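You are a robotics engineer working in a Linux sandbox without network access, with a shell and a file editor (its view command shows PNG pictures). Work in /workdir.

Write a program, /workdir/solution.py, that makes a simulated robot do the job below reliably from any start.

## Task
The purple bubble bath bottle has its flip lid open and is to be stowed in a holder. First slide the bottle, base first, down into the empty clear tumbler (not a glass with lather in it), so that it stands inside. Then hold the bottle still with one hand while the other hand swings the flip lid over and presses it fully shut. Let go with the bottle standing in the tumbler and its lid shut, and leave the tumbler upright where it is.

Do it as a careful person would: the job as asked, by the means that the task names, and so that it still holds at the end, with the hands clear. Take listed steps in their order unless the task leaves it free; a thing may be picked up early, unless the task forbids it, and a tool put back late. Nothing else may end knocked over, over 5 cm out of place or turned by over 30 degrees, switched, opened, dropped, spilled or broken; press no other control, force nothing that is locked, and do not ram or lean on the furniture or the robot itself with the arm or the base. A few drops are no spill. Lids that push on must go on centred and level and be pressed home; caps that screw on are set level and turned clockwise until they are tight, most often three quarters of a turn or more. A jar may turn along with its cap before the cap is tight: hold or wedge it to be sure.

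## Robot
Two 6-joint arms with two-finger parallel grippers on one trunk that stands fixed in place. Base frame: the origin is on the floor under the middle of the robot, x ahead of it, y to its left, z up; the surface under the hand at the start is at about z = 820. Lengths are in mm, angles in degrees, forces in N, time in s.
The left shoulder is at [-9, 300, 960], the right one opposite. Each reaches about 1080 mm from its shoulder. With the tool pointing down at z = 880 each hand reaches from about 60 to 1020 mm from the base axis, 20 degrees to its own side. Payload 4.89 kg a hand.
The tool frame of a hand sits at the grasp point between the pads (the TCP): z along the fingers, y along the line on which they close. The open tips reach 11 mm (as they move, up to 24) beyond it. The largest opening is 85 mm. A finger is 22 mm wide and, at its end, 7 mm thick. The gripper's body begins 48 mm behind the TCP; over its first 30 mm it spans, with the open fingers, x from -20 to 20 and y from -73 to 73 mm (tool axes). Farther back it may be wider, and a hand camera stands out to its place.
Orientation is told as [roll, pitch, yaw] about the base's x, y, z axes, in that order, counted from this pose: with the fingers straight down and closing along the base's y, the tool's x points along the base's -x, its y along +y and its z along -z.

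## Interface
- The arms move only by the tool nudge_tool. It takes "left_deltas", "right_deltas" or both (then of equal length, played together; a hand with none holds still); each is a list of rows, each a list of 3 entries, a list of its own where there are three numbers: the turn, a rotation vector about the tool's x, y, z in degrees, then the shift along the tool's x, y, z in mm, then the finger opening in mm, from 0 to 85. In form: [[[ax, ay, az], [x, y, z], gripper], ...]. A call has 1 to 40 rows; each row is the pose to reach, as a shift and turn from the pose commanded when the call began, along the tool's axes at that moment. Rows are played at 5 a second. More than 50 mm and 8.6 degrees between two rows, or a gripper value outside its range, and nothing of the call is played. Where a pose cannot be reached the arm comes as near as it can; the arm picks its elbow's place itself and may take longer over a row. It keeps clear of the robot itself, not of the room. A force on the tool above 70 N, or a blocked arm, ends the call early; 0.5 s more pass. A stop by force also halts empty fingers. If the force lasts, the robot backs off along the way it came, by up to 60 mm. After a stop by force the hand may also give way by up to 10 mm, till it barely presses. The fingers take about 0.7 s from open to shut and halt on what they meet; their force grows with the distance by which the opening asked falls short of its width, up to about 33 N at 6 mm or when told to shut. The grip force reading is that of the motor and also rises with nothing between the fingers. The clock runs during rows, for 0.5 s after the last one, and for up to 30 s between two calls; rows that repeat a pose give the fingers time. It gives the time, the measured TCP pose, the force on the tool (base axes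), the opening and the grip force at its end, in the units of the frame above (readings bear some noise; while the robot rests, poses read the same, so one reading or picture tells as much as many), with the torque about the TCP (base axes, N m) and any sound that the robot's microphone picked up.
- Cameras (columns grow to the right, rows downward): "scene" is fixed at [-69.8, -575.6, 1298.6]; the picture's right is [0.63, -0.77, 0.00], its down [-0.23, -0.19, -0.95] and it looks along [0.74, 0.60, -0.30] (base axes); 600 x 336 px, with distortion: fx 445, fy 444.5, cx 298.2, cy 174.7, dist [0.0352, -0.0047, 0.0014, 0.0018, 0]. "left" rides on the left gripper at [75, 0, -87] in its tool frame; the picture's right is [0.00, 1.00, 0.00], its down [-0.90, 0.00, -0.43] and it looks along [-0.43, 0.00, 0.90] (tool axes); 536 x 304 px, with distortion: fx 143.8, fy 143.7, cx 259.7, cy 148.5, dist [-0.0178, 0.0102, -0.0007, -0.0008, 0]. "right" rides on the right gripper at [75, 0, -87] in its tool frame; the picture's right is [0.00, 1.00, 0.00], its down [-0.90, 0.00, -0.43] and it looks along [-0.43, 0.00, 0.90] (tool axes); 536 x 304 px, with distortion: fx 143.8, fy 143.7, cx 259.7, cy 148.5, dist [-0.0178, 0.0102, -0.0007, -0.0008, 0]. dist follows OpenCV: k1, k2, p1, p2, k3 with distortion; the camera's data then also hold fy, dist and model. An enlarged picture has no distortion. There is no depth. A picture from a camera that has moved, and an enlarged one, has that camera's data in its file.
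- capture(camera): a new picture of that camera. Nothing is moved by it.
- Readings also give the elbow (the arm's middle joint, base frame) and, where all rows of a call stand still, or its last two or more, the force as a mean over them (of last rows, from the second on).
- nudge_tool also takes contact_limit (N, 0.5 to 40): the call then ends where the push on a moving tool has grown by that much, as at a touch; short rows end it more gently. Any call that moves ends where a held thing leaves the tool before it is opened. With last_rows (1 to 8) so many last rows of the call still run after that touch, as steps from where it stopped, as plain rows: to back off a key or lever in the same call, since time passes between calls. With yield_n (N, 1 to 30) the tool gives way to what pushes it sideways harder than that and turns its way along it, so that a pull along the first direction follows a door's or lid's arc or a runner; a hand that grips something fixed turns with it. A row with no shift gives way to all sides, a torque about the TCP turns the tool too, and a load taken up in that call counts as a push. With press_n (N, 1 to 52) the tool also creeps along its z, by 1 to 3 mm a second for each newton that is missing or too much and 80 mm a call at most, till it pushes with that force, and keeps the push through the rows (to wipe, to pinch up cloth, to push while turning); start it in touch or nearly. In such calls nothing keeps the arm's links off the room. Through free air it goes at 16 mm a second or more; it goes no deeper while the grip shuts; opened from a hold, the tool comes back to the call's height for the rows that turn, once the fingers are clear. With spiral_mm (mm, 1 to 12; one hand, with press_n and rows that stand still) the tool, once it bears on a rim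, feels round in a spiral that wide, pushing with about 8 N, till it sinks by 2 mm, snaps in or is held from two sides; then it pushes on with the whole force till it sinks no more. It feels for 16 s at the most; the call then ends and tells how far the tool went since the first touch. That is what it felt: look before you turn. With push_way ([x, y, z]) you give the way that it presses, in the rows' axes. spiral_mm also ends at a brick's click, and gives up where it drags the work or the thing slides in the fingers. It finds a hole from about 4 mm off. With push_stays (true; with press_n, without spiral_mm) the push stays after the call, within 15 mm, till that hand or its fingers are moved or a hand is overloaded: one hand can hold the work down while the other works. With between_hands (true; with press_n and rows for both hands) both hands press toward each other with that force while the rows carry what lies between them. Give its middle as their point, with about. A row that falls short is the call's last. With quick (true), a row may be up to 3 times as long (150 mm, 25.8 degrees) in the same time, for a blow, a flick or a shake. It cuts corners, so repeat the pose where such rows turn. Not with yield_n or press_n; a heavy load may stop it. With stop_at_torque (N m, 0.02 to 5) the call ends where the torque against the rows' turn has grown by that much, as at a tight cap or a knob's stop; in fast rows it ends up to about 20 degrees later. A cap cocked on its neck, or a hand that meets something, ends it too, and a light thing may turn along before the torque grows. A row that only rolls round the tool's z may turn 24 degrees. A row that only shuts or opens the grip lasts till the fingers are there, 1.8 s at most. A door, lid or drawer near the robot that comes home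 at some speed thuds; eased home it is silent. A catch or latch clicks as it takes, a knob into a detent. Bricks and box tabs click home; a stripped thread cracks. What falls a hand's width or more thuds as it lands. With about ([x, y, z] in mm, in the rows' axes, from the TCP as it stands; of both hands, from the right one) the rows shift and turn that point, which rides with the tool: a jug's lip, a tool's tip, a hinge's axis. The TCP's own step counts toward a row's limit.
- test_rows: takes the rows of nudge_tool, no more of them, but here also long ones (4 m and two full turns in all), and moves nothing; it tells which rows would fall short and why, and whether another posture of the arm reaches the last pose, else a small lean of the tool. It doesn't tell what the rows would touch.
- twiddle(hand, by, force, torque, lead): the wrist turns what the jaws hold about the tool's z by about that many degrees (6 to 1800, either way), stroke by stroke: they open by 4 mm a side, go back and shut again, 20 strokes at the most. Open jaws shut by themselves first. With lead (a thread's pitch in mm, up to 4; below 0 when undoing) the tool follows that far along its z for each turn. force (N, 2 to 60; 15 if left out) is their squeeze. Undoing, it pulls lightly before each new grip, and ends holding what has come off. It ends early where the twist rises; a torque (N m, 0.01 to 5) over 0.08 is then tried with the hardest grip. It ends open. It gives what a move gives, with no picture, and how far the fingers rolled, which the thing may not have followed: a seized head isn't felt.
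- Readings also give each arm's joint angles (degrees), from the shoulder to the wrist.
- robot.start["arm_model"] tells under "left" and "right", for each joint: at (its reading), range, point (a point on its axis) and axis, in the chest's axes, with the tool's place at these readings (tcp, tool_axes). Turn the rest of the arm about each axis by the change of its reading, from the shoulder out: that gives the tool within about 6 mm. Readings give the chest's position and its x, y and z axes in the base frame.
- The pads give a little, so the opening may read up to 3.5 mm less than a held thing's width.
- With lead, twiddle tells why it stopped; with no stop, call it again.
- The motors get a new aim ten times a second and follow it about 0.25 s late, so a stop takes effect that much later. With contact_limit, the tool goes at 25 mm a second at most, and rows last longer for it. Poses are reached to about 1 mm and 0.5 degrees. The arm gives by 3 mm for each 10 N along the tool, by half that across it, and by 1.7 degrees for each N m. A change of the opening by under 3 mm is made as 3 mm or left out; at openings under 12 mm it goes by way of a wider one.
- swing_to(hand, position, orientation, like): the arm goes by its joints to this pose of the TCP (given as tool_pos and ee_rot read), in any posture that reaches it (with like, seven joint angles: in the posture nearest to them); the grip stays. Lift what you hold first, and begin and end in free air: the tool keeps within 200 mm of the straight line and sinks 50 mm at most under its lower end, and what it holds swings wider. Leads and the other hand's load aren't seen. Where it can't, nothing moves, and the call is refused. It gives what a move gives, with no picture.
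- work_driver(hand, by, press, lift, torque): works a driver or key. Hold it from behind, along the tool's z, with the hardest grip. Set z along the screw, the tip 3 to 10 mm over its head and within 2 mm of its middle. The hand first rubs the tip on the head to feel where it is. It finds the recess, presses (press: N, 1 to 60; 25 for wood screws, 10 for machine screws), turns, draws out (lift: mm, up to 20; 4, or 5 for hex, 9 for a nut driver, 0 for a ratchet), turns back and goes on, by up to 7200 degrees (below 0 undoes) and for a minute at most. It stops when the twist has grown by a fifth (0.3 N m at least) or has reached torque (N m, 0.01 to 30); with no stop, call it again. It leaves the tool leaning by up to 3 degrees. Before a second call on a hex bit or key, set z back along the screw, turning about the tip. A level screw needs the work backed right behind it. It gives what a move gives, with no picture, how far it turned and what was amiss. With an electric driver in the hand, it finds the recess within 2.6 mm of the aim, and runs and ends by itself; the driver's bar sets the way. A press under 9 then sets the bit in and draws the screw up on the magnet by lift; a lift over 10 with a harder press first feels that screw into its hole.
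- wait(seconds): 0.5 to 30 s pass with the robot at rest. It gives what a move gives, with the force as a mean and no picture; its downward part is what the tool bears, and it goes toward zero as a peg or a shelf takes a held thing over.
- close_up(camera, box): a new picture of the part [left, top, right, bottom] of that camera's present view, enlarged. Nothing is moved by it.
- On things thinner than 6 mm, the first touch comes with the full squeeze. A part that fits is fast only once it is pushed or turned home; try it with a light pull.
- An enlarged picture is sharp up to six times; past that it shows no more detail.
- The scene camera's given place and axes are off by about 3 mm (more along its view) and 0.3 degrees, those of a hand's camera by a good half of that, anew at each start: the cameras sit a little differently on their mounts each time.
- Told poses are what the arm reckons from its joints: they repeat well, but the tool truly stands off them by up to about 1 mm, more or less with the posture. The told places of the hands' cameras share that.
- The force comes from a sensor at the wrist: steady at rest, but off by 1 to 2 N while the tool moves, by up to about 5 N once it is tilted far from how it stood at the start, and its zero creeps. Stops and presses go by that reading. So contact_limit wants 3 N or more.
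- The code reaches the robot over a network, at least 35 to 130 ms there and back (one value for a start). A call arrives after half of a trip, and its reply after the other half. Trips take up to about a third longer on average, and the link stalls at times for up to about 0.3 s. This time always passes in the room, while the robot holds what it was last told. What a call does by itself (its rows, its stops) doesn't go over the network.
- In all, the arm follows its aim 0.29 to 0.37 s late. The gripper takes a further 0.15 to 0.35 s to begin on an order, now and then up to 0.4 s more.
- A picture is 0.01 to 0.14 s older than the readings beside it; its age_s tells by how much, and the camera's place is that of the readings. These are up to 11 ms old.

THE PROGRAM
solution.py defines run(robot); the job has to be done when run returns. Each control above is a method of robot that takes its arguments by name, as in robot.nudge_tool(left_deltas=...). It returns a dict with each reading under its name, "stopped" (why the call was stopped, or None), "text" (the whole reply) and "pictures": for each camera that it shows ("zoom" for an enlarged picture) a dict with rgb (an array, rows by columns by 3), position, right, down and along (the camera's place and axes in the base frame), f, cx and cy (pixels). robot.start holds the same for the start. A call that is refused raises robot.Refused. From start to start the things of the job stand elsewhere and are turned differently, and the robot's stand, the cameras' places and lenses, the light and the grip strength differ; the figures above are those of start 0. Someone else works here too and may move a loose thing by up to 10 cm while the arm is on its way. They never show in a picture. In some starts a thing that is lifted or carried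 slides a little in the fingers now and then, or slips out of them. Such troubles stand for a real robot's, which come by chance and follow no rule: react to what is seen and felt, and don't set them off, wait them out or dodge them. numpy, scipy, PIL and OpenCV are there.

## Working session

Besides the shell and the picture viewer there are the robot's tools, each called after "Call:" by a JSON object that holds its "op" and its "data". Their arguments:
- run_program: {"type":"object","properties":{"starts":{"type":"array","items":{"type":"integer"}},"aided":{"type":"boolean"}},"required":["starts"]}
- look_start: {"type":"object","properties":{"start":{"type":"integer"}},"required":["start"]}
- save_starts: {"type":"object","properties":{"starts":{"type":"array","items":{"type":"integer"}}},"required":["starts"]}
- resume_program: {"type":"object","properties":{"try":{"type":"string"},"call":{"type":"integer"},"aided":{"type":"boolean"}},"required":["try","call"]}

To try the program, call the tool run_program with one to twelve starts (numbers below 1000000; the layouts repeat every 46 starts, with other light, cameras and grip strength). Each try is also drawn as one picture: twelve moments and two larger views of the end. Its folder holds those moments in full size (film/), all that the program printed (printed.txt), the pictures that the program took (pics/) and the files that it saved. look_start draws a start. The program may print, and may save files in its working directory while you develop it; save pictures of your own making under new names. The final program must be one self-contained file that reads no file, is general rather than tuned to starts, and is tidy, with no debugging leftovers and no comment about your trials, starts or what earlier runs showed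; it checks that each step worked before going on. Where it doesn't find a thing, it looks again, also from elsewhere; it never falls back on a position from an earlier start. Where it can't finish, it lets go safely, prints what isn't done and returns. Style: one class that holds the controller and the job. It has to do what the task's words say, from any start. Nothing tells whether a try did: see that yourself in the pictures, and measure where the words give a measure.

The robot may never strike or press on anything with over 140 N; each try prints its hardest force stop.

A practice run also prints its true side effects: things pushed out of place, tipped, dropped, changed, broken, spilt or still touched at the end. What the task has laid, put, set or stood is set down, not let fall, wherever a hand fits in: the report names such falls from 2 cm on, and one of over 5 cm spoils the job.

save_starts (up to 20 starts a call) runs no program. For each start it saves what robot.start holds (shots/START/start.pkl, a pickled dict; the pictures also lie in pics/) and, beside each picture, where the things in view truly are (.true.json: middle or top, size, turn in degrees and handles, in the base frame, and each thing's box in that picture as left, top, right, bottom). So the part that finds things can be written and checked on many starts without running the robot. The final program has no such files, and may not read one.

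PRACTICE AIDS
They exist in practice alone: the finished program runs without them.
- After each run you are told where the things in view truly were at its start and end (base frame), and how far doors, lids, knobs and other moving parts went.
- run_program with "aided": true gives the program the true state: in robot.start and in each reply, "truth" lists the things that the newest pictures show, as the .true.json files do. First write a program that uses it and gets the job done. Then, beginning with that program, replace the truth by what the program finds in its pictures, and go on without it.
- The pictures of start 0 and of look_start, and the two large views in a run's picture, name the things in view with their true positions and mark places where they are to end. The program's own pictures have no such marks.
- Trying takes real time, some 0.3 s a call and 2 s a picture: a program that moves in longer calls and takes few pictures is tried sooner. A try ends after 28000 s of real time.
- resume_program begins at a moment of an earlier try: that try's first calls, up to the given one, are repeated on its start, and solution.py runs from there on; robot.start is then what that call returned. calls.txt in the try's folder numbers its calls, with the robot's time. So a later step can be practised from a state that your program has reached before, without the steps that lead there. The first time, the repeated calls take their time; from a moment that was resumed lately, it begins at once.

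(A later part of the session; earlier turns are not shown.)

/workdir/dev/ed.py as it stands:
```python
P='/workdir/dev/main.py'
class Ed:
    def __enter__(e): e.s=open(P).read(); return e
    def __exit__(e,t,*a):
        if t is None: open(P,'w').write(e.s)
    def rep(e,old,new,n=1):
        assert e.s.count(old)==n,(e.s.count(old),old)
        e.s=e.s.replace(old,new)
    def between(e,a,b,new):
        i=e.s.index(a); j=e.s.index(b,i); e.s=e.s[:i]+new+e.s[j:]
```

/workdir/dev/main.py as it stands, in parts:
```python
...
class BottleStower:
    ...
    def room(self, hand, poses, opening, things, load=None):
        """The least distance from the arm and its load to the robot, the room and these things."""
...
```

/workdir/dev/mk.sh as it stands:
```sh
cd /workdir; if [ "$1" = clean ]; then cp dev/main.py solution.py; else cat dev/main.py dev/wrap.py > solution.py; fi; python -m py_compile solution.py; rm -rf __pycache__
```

View /workdir/runs/054_start41/film.png

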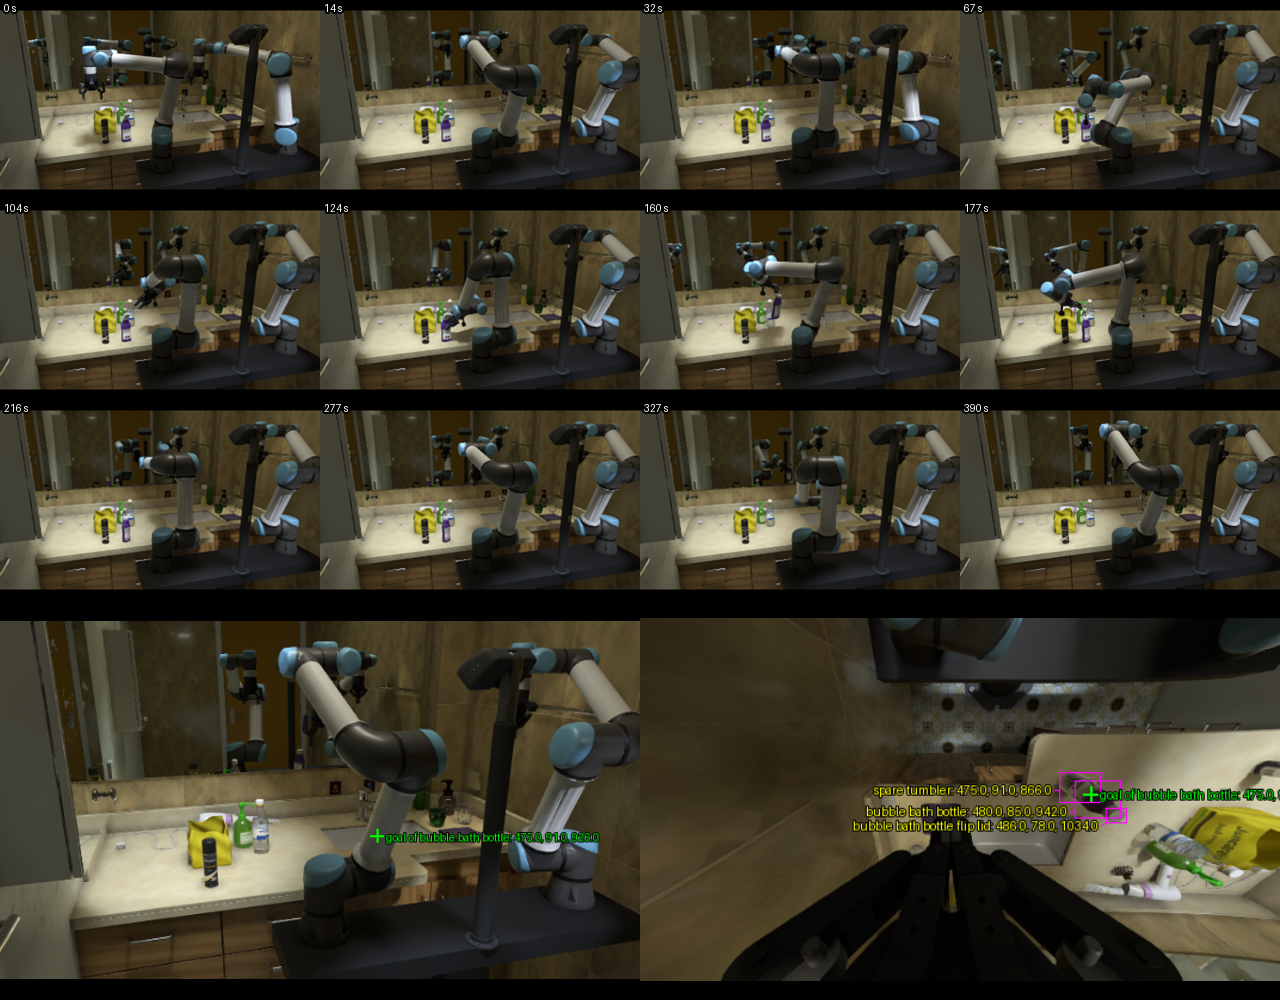

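```bash
cd /workdir/dev; python - <<'E'
from ed import Ed
with Ed() as e:
    e.rep('''        """Stand the bottle back on the counter where it was taken, turned so that the hand has room."""
''','''        """Stand the bottle back on the counter where it was taken, turned so that the hand has room.

        A bottle that hangs by its lid lands on an edge of its base and is then tipped upright.
        """
''')
E
cd ..; sh dev/mk.sh clean; cp dev/main.py dev/main_055.py; awk 'length>120' solution.py; python -m pyflakes solution.py 2>&1 | head; diff solution.py dev/main_039.py | head -70
```

```text
python3.13: No module named pyflakes
55,56d54
< # Held by its open lid, the bottle hangs aslant: where the fingers are, and the shift that brings it upright
< LID_PINCH, RIGHTING = HINGE + 33 * UP, np.array([0.0, 40.0, -4.0])
140d137
<         self.by_lid = False
272a270,272
>         if self.holder and self.gap(self.holder) < 25:
>             self.holder = self.bottle = None
>             raise RuntimeError("the bottle has slipped out of the hand")
275,276d274
<         if self.holder:
<             self.feel_grip()
279,289d276
<     def feel_grip(self):
<         """The gap between the holding fingers tells if they have lost the bottle, or have only its lid left."""
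<         tool, gap = self.where(self.holder), self.gap(self.holder)
<         if gap < 4:
<             self.holder = self.bottle = None
<             raise RuntimeError("the bottle has slipped out of the hand")
<         if gap < 25 and not self.by_lid:
<             self.bottle = rigid(tool[:3, 3], heading(self.bottle[:3, 0]) * UP) @ rigid(-LID_PINCH)
<             self.grip, self.by_lid = inv(self.bottle) @ tool, True
<             raise RuntimeError("the bottle has slid down to its lid")
< 
1103c1090
<         self.picked_at, self.by_lid = placed(self.bottle, 90 * UP)[:2], False
---
>         self.picked_at = placed(self.bottle, 90 * UP)[:2]
1269,1274c1256
<         """Stand the bottle back on the counter where it was taken, turned so that the hand has room.
< 
<         A bottle that hangs by its lid lands on an edge of its base and is then tipped upright.
<         """
<         if self.by_lid:
<             self.rise(self.holder, 35)
---
>         """Stand the bottle back on the counter where it was taken, turned so that the hand has room."""
1285c1267
<         above = min(options, key=COST)[1] @ rigid(-RIGHTING * self.by_lid)
---
>         above = min(options, key=COST)[1]
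1291,1293d1272
<         if self.by_lid:
<             self.slide(hand, self.bottle @ rigid(RIGHTING) @ self.grip, 5)
<             self.lower(8, 4)
1298,1299c1277
<             aloft = self.by_lid or self.bottle_solid(self.bottle)[:, 2].min() > COUNTER + 12
<             if aloft and not self.in_tumbler(self.bottle):
---
>             if not self.in_tumbler(self.bottle) and self.bottle_solid(self.bottle)[:, 2].min() > COUNTER + 12:
```

Call:
{"op": "run_program", "data": {"starts": [184,185,186,187,188,189,190,191,192,193,194,195]}}

```text
start 184: the program ran to its end; ended at 172 s after 108 calls; force stops 0; side effects: none; picture: runs/055_start184/film.png
truly, at the start (base frame, mm): bubble bath bottle middle [581.0, -44.0, 908.0], turned -57.0 degrees; spare tumbler middle [508.0, -206.0, 866.0], turned 61.0 degrees; bubble bath bottle flip lid middle [606.0, -28.0, 1014.0], turned to 110.0 degrees (shut 0.0, open 150.0)
truly, at the end (base frame, mm): bubble bath bottle middle [510.0, -211.0, 942.0], turned -59.0 degrees; spare tumbler middle [508.0, -207.0, 866.0], turned 62.0 degrees; bubble bath bottle flip lid middle [513.0, -217.0, 1034.0], turned to -0.0 degrees (shut 0.0, open 150.0)
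truly, parts that move: bubble bath bottle flip lid turns from 0 (shut) to 150 (open) degrees: 110 at the start, -0 to 110.3 on the way, -0 at the end; wall cabinet mirror door turns from 0 (shut) to 105 (open) degrees: 0 at the start, 0 to 0 on the way, 0 at the end; dish soap pump slides from 0 (shut) to 15 (open) mm: -0 at the start, -0 to -0 on the way, -0 at the end; top right drawer slides from 0 (shut) to 380 (open) mm: 0 at the start, 0 to 0 on the way, 0 at the end
Done: the bottle stands in the tumbler with its lid shut.

start 185: the program ran to its end; ended at 192 s after 108 calls; force stops 0; side effects: none; picture: runs/055_start185/film.png
truly, at the start (base frame, mm): bubble bath bottle middle [825.0, 131.0, 908.0], turned -149.0 degrees; spare tumbler middle [559.0, -98.0, 866.0], turned -137.0 degrees; bubble bath bottle flip lid middle [840.0, 105.0, 1014.0], turned to 110.0 degrees (shut 0.0, open 150.0); lid middle [820.0, 241.0, 964.0], turned -135.0 degrees
truly, at the end (base frame, mm): bubble bath bottle middle [559.0, -98.0, 943.0], turned -180.0 degrees; spare tumbler middle [558.0, -98.0, 866.0], turned -137.0 degrees; bubble bath bottle flip lid middle [560.0, -97.0, 1036.0], turned to -0.0 degrees (shut 0.0, open 150.0)
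truly, parts that move: bubble bath bottle flip lid turns from 0 (shut) to 150 (open) degrees: 110 at the start, -0 to 110.3 on the way, -0 at the end; wall cabinet mirror door turns from 0 (shut) to 105 (open) degrees: 0 at the start, 0 to 0 on the way, 0 at the end; dish soap pump slides from 0 (shut) to 15 (open) mm: -0 at the start, -0 to -0 on the way, -0 at the end; top right drawer slides from 0 (shut) to 380 (open) mm: 0 at the start, 0 to 0 on the way, 0 at the end; top left drawer slides from 0 (shut) to 380 (open) mm: 0 at the start, 0 to 0 on the way, 0 at the end
Done: the bottle stands in the tumbler with its lid shut.

start 186: the program ran to its end; ended at 183 s after 106 calls; force stops 0; side effects: none; picture: runs/055_start186/film.png
truly, at the start (base frame, mm): bubble bath bottle middle [759.0, -57.0, 908.0], turned 3.0 degrees; spare tumbler middle [508.0, -223.0, 866.0], turned -145.0 degrees; bubble bath bottle flip lid middle [757.0, -27.0, 1014.0], turned to 110.0 degrees (shut 0.0, open 150.0); white lid middle [870.0, -170.0, 1030.0], turned -105.0 degrees; water bottle middle [870.0, -170.0, 926.0], turned -105.0 degrees
truly, at the end (base frame, mm): bubble bath bottle middle [511.0, -228.0, 942.0], turned -60.0 degrees; spare tumbler middle [508.0, -222.0, 866.0], turned -145.0 degrees; bubble bath bottle flip lid middle [515.0, -235.0, 1034.0], turned to -0.0 degrees (shut 0.0, open 150.0)
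truly, parts that move: bubble bath bottle flip lid turns from 0 (shut) to 150 (open) degrees: 110 at the start, -0 to 110.2 on the way, -0 at the end; wall cabinet mirror door turns from 0 (shut) to 105 (open) degrees: 0 at the start, 0 to 0 on the way, 0 at the end; dish soap pump slides from 0 (shut) to 15 (open) mm: -0 at the start, -0 to -0 on the way, -0 at the end; top right drawer slides from 0 (shut) to 380 (open) mm: 0 at the start, 0 to 0 on the way, 0 at the end; brown hair clip wing turns from 0 (shut) to 50 (open) degrees: -0 at the start, -0 to -0 on the way, -0 at the end; hair dryer switch slides from 0 (shut) to 22 (open) mm: -0 at the start, -0 to -0 on the way, -0 at the end
Done: the bottle stands in the tumbler with its lid shut.

start 187: the program ran to its end; ended at 185 s after 108 calls; force stops 0; side effects: none; picture: runs/055_start187/film.png
truly, at the start (base frame, mm): bubble bath bottle middle [794.0, 241.0, 908.0], turned -135.0 degrees; spare tumbler middle [513.0, -125.0, 866.0], turned -165.0 degrees; bubble bath bottle flip lid middle [815.0, 220.0, 1014.0], turned to 110.0 degrees (shut 0.0, open 150.0); white lid middle [870.0, -170.0, 1030.0], turned -105.0 degrees
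truly, at the end (base frame, mm): bubble bath bottle middle [511.0, -124.0, 943.0], turned 179.0 degrees; spare tumbler middle [512.0, -124.0, 866.0], turned -164.0 degrees; bubble bath bottle flip lid middle [510.0, -123.0, 1035.0], turned to -0.0 degrees (shut 0.0, open 150.0)
truly, parts that move: bubble bath bottle flip lid turns from 0 (shut) to 150 (open) degrees: 110 at the start, -0 to 110.3 on the way, -0 at the end; wall cabinet mirror door turns from 0 (shut) to 105 (open) degrees: 0 at the start, 0 to 0 on the way, 0 at the end; dish soap pump slides from 0 (shut) to 15 (open) mm: -0 at the start, -0 to -0 on the way, -0 at the end; top right drawer slides from 0 (shut) to 380 (open) mm: 0 at the start, 0 to 0 on the way, 0 at the end; top left drawer slides from 0 (shut) to 380 (open) mm: 0 at the start, 0 to 0 on the way, 0 at the end
Done: the bottle stands in the tumbler with its lid shut.

start 188: the program ran to its end; ended at 179 s after 108 calls; force stops 0; side effects: none; picture: runs/055_start188/film.png
truly, at the start (base frame, mm): bubble bath bottle middle [689.0, -155.0, 908.0], turned 141.0 degrees; spare tumbler middle [390.0, -420.0, 866.0], turned 16.0 degrees; bubble bath bottle flip lid middle [670.0, -178.0, 1014.0], turned to 110.0 degrees (shut 0.0, open 150.0); lid middle [738.0, 60.0, 964.0], turned -135.0 degrees
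truly, at the end (base frame, mm): bubble bath bottle middle [391.0, -420.0, 943.0], turned 49.0 degrees; spare tumbler middle [390.0, -420.0, 866.0], turned 15.0 degrees; bubble bath bottle flip lid middle [391.0, -421.0, 1036.0], turned to -0.0 degrees (shut 0.0, open 150.0)
truly, parts that move: bubble bath bottle flip lid turns from 0 (shut) to 150 (open) degrees: 110 at the start, -0 to 110.3 on the way, -0 at the end; wall cabinet mirror door turns from 0 (shut) to 105 (open) degrees: 0 at the start, 0 to 0 on the way, 0 at the end; dish soap pump slides from 0 (shut) to 15 (open) mm: -0 at the start, -0 to -0 on the way, -0 at the end; top right drawer slides from 0 (shut) to 380 (open) mm: 0 at the start, 0 to 0 on the way, 0 at the end; brown hair clip wing turns from 0 (shut) to 50 (open) degrees: -0 at the start, -0 to -0 on the way, -0 at the end; tap lever turns from 0 (shut) to 25 (open) degrees: -0 at the start, -0 to -0 on the way, -0 at the end; temperature lever turns from -45 (shut) to 45 (open) degrees: -3 at the start, -3 to -3 on the way, -3 at the end; drain stopper turns from 0 (shut) to 90 (open) degrees: 90 at the start, 90 to 90 on the way, 90 at the end
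Done: the bottle stands in the tumbler with its lid shut.

start 189: the program ran to its end; ended at 174 s after 105 calls; force stops 0; side effects: none; picture: runs/055_start189/film.png
truly, at the start (base frame, mm): bubble bath bottle middle [372.0, 472.0, 908.0], turned -45.0 degrees; spare tumbler middle [354.0, 284.0, 866.0], turned -100.0 degrees; bubble bath bottle flip lid middle [393.0, 493.0, 1014.0], turned to 110.0 degrees (shut 0.0, open 150.0)
truly, at the end (base frame, mm): bubble bath bottle middle [354.0, 284.0, 945.0], turned -107.0 degrees; spare tumbler middle [354.0, 284.0, 866.0], turned -99.0 degrees; bubble bath bottle flip lid middle [353.0, 283.0, 1037.0], turned to -0.0 degrees (shut 0.0, open 150.0)
truly, parts that move: bubble bath bottle flip lid turns from 0 (shut) to 150 (open) degrees: 110 at the start, -0 to 110.3 on the way, -0 at the end; dish soap pump slides from 0 (shut) to 15 (open) mm: -0 at the start, -0 to -0 on the way, -0 at the end; foam soap pump slides from 0 (shut) to 15 (open) mm: -0 at the start, -0 to -0 on the way, -0 at the end; tap lever turns from 0 (shut) to 25 (open) degrees: -0 at the start, -0 to -0 on the way, -0 at the end; temperature lever turns from -45 (shut) to 45 (open) degrees: -3 at the start, -3 to -3 on the way, -3 at the end; socket lid turns from 0 (shut) to 100 (open) degrees: -0 at the start, -0 to -0 on the way, -0 at the end; top right drawer slides from 0 (shut) to 380 (open) mm: 0 at the start, 0 to 0 on the way, 0 at the end
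Done: the bottle stands in the tumbler with its lid shut.

start 190: the program ran to its end; ended at 177 s after 106 calls; force stops 0; side effects: none; picture: runs/055_start190/film.png
truly, at the start (base frame, mm): bubble bath bottle middle [840.0, 58.0, 908.0], turned 127.0 degrees; spare tumbler middle [510.0, -112.0, 866.0], turned 122.0 degrees; bubble bath bottle flip lid middle [816.0, 40.0, 1014.0], turned to 110.0 degrees (shut 0.0, open 150.0); wall cabinet mirror door middle [726.0, 599.0, 1429.0], turned to 0.0 degrees (shut 0.0, open 105.0)
truly, at the end (base frame, mm): bubble bath bottle middle [509.0, -113.0, 944.0], turned 132.0 degrees; spare tumbler middle [510.0, -113.0, 866.0], turned 123.0 degrees; bubble bath bottle flip lid middle [509.0, -112.0, 1037.0], turned to -0.0 degrees (shut 0.0, open 150.0)
truly, parts that move: bubble bath bottle flip lid turns from 0 (shut) to 150 (open) degrees: 110 at the start, -0 to 110.2 on the way, -0 at the end; wall cabinet mirror door turns from 0 (shut) to 105 (open) degrees: 0 at the start, 0 to 0 on the way, 0 at the end; dish soap pump slides from 0 (shut) to 15 (open) mm: -0 at the start, -0 to -0 on the way, -0 at the end; top right drawer slides from 0 (shut) to 380 (open) mm: 0 at the start, 0 to 0 on the way, 0 at the end; top left drawer slides from 0 (shut) to 380 (open) mm: 0 at the start, 0 to 0 on the way, 0 at the end
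Done: the bottle stands in the tumbler with its lid shut.

start 191: the program ran to its end; ended at 200 s after 112 calls; force stops 0; side effects: none; picture: runs/055_start191/film.png
truly, at the start (base frame, mm): bubble bath bottle middle [572.0, -279.0, 908.0], turned 37.0 degrees; spare tumbler middle [522.0, -158.0, 866.0], turned -153.0 degrees; bubble bath bottle flip lid middle [554.0, -255.0, 1014.0], turned to 110.0 degrees (shut 0.0, open 150.0); lid middle [747.0, 69.0, 964.0], turned -135.0 degrees; tap lever middle [682.0, -744.0, 970.0], turned to -0.0 degrees (shut 0.0, open 25.0)
truly, at the end (base frame, mm): bubble bath bottle middle [521.0, -158.0, 945.0], turned 3.0 degrees; spare tumbler middle [523.0, -158.0, 866.0], turned -157.0 degrees; bubble bath bottle flip lid middle [520.0, -158.0, 1038.0], turned to -0.0 degrees (shut 0.0, open 150.0)
truly, parts that move: bubble bath bottle flip lid turns from 0 (shut) to 150 (open) degrees: 110 at the start, -0 to 110.3 on the way, -0 at the end; tap lever turns from 0 (shut) to 25 (open) degrees: -0 at the start, -0 to -0 on the way, -0 at the end; wall cabinet mirror door turns from 0 (shut) to 105 (open) degrees: 0 at the start, 0 to 0 on the way, 0 at the end; dish soap pump slides from 0 (shut) to 15 (open) mm: -0 at the start, -0 to -0 on the way, -0 at the end; top right drawer slides from 0 (shut) to 380 (open) mm: 0 at the start, 0 to 0 on the way, 0 at the end; brown hair clip wing turns from 0 (shut) to 50 (open) degrees: -0 at the start, -0 to -0 on the way, -0 at the end
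Done: the bottle stands in the tumbler with its lid shut.

start 192: the program ran to its end; ended at 181 s after 109 calls; force stops 0; side effects: none; picture: runs/055_start192/film.png
truly, at the start (base frame, mm): bubble bath bottle middle [573.0, 330.0, 908.0], turned -177.0 degrees; spare tumbler middle [430.0, 405.0, 866.0], turned -159.0 degrees; bubble bath bottle flip lid middle [575.0, 300.0, 1014.0], turned to 110.0 degrees (shut 0.0, open 150.0); lid middle [430.0, 661.0, 964.0], turned -90.0 degrees; white lid middle [685.0, 495.0, 1030.0], turned -60.0 degrees; deodorant can middle [430.0, 661.0, 897.0], turned -90.0 degrees; dish soap pump middle [773.0, 549.0, 991.0], slid to -0.0 (shut 0.0, open 15.0); water bottle middle [685.0, 495.0, 926.0], turned -60.0 degrees; paper bag middle [672.0, 697.0, 881.0]; face cloth middle [677.0, 694.0, 833.0], its own corners [[618.0, 756.0, 825.0], [614.0, 747.0, 830.0], [599.0, 737.0, 832.0], [620.0, 756.0, 840.0]], 28% lying open; dish soap bottle middle [775.0, 555.0, 889.0], turned -70.0 degrees
truly, at the end (base frame, mm): bubble bath bottle middle [431.0, 406.0, 945.0], turned -131.0 degrees; spare tumbler middle [430.0, 405.0, 866.0], turned -162.0 degrees; bubble bath bottle flip lid middle [432.0, 406.0, 1037.0], turned to -0.0 degrees (shut 0.0, open 150.0)
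truly, parts that move: bubble bath bottle flip lid turns from 0 (shut) to 150 (open) degrees: 110 at the start, -0 to 110.3 on the way, -0 at the end; dish soap pump slides from 0 (shut) to 15 (open) mm: -0 at the start, -0 to -0 on the way, -0 at the end; foam soap pump slides from 0 (shut) to 15 (open) mm: -0 at the start, -0 to -0 on the way, -0 at the end; tap lever turns from 0 (shut) to 25 (open) degrees: -0 at the start, -0 to -0 on the way, -0 at the end; temperature lever turns from -45 (shut) to 45 (open) degrees: -3 at the start, -3 to -3 on the way, -3 at the end; socket lid turns from 0 (shut) to 100 (open) degrees: -0 at the start, -0 to -0 on the way, -0 at the end; brown hair clip wing turns from 0 (shut) to 50 (open) degrees: -0 at the start, -0 to -0 on the way, -0 at the end; top right drawer slides from 0 (shut) to 380 (open) mm: 0 at the start, 0 to 0 on the way, 0 at the end
Done: the bottle stands in the tumbler with its lid shut.

start 193: the program ran to its end; ended at 297 s after 177 calls; force stops 0; side effects: none; picture: runs/055_start193/film.png
truly, at the start (base frame, mm): bubble bath bottle middle [644.0, -35.0, 908.0], turned 163.0 degrees; spare tumbler middle [537.0, -283.0, 866.0], turned 93.0 degrees; bubble bath bottle flip lid middle [635.0, -63.0, 1014.0], turned to 110.0 degrees (shut 0.0, open 150.0); lid middle [705.0, 26.0, 964.0], turned -135.0 degrees; white lid middle [834.0, -205.0, 1030.0], turned -105.0 degrees; deodorant can middle [705.0, 26.0, 897.0], turned -135.0 degrees
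truly, at the end (base frame, mm): bubble bath bottle middle [537.0, -284.0, 945.0], turned 121.0 degrees; spare tumbler middle [536.0, -282.0, 866.0], turned 90.0 degrees; bubble bath bottle flip lid middle [538.0, -285.0, 1038.0], turned to -0.0 degrees (shut 0.0, open 150.0)
truly, parts that move: bubble bath bottle flip lid turns from 0 (shut) to 150 (open) degrees: 110 at the start, -0 to 110 on the way, -0 at the end; wall cabinet mirror door turns from 0 (shut) to 105 (open) degrees: 0 at the start, 0 to 0 on the way, 0 at the end; dish soap pump slides from 0 (shut) to 15 (open) mm: -0 at the start, -0 to -0 on the way, -0 at the end; top right drawer slides from 0 (shut) to 380 (open) mm: 0 at the start, 0 to 0 on the way, 0 at the end
Setback: the bottle has slid too far in the fingers.
Done: the bottle stands in the tumbler with its lid shut.

start 194: the program ran to its end; ended at 201 s after 108 calls; force stops 0; side effects: none; picture: runs/055_start194/film.png
truly, at the start (base frame, mm): bubble bath bottle middle [903.0, 61.0, 908.0], turned -54.0 degrees; spare tumbler middle [843.0, -52.0, 866.0], turned 127.0 degrees; bubble bath bottle flip lid middle [927.0, 78.0, 1014.0], turned to 110.0 degrees (shut 0.0, open 150.0)
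truly, at the end (base frame, mm): bubble bath bottle middle [844.0, -51.0, 943.0], turned -59.0 degrees; spare tumbler middle [843.0, -52.0, 866.0], turned 128.0 degrees; bubble bath bottle flip lid middle [844.0, -51.0, 1036.0], turned to -0.0 degrees (shut 0.0, open 150.0); wall cabinet mirror door middle [391.0, 587.0, 1429.0], turned to 0.0 degrees (shut 0.0, open 105.0)
truly, parts that move: bubble bath bottle flip lid turns from 0 (shut) to 150 (open) degrees: 110 at the start, -0 to 110.3 on the way, -0 at the end; wall cabinet mirror door turns from 0 (shut) to 105 (open) degrees: 0 at the start, 0 to 0 on the way, 0 at the end; dish soap pump slides from 0 (shut) to 15 (open) mm: -0 at the start, -0 to -0 on the way, -0 at the end; top right drawer slides from 0 (shut) to 380 (open) mm: 0 at the start, 0 to 0 on the way, 0 at the end; brown hair clip wing turns from 0 (shut) to 50 (open) degrees: -0 at the start, -0 to -0 on the way, -0 at the end
Done: the bottle stands in the tumbler with its lid shut.

start 195: the program ran to its end; ended at 200 s after 107 calls; force stops 0; side effects: none; picture: runs/055_start195/film.png
truly, at the start (base frame, mm): bubble bath bottle middle [687.0, -68.0, 908.0], turned -124.0 degrees; spare tumbler middle [405.0, -274.0, 866.0], turned -71.0 degrees; bubble bath bottle flip lid middle [712.0, -84.0, 1014.0], turned to 110.0 degrees (shut 0.0, open 150.0)
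truly, at the end (base frame, mm): bubble bath bottle middle [409.0, -280.0, 941.0], turned 146.0 degrees; spare tumbler middle [404.0, -273.0, 866.0], turned -68.0 degrees; bubble bath bottle flip lid middle [416.0, -286.0, 1033.0], turned to -0.0 degrees (shut 0.0, open 150.0)
truly, parts that move: bubble bath bottle flip lid turns from 0 (shut) to 150 (open) degrees: 110 at the start, -0 to 110.3 on the way, -0 at the end; wall cabinet mirror door turns from 0 (shut) to 105 (open) degrees: 0 at the start, 0 to 0 on the way, 0 at the end; dish soap pump slides from 0 (shut) to 15 (open) mm: -0 at the start, -0 to -0 on the way, -0 at the end; top right drawer slides from 0 (shut) to 380 (open) mm: 0 at the start, 0 to 0 on the way, 0 at the end; brown hair clip wing turns from 0 (shut) to 50 (open) degrees: -0 at the start, -0 to -0 on the way, -0 at the end
Done: the bottle stands in the tumbler with its lid shut.
```

```bash
cd /workdir; python - <<'E'
import cv2,numpy as np
ims=[]
for s in range(184,196):
    f=cv2.imread(f'runs/055_start{s}/film.png')[620:980]
    f=cv2.resize(f,(800,225)); cv2.putText(f,str(s),(4,20),0,0.7,(0,255,255),2); ims.append(f)
cv2.imwrite('/tmp/ends.png',np.vstack([np.hstack(ims[i:i+2]) for i in range(0,12,2)]))
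E
```

```text
(no output)
```

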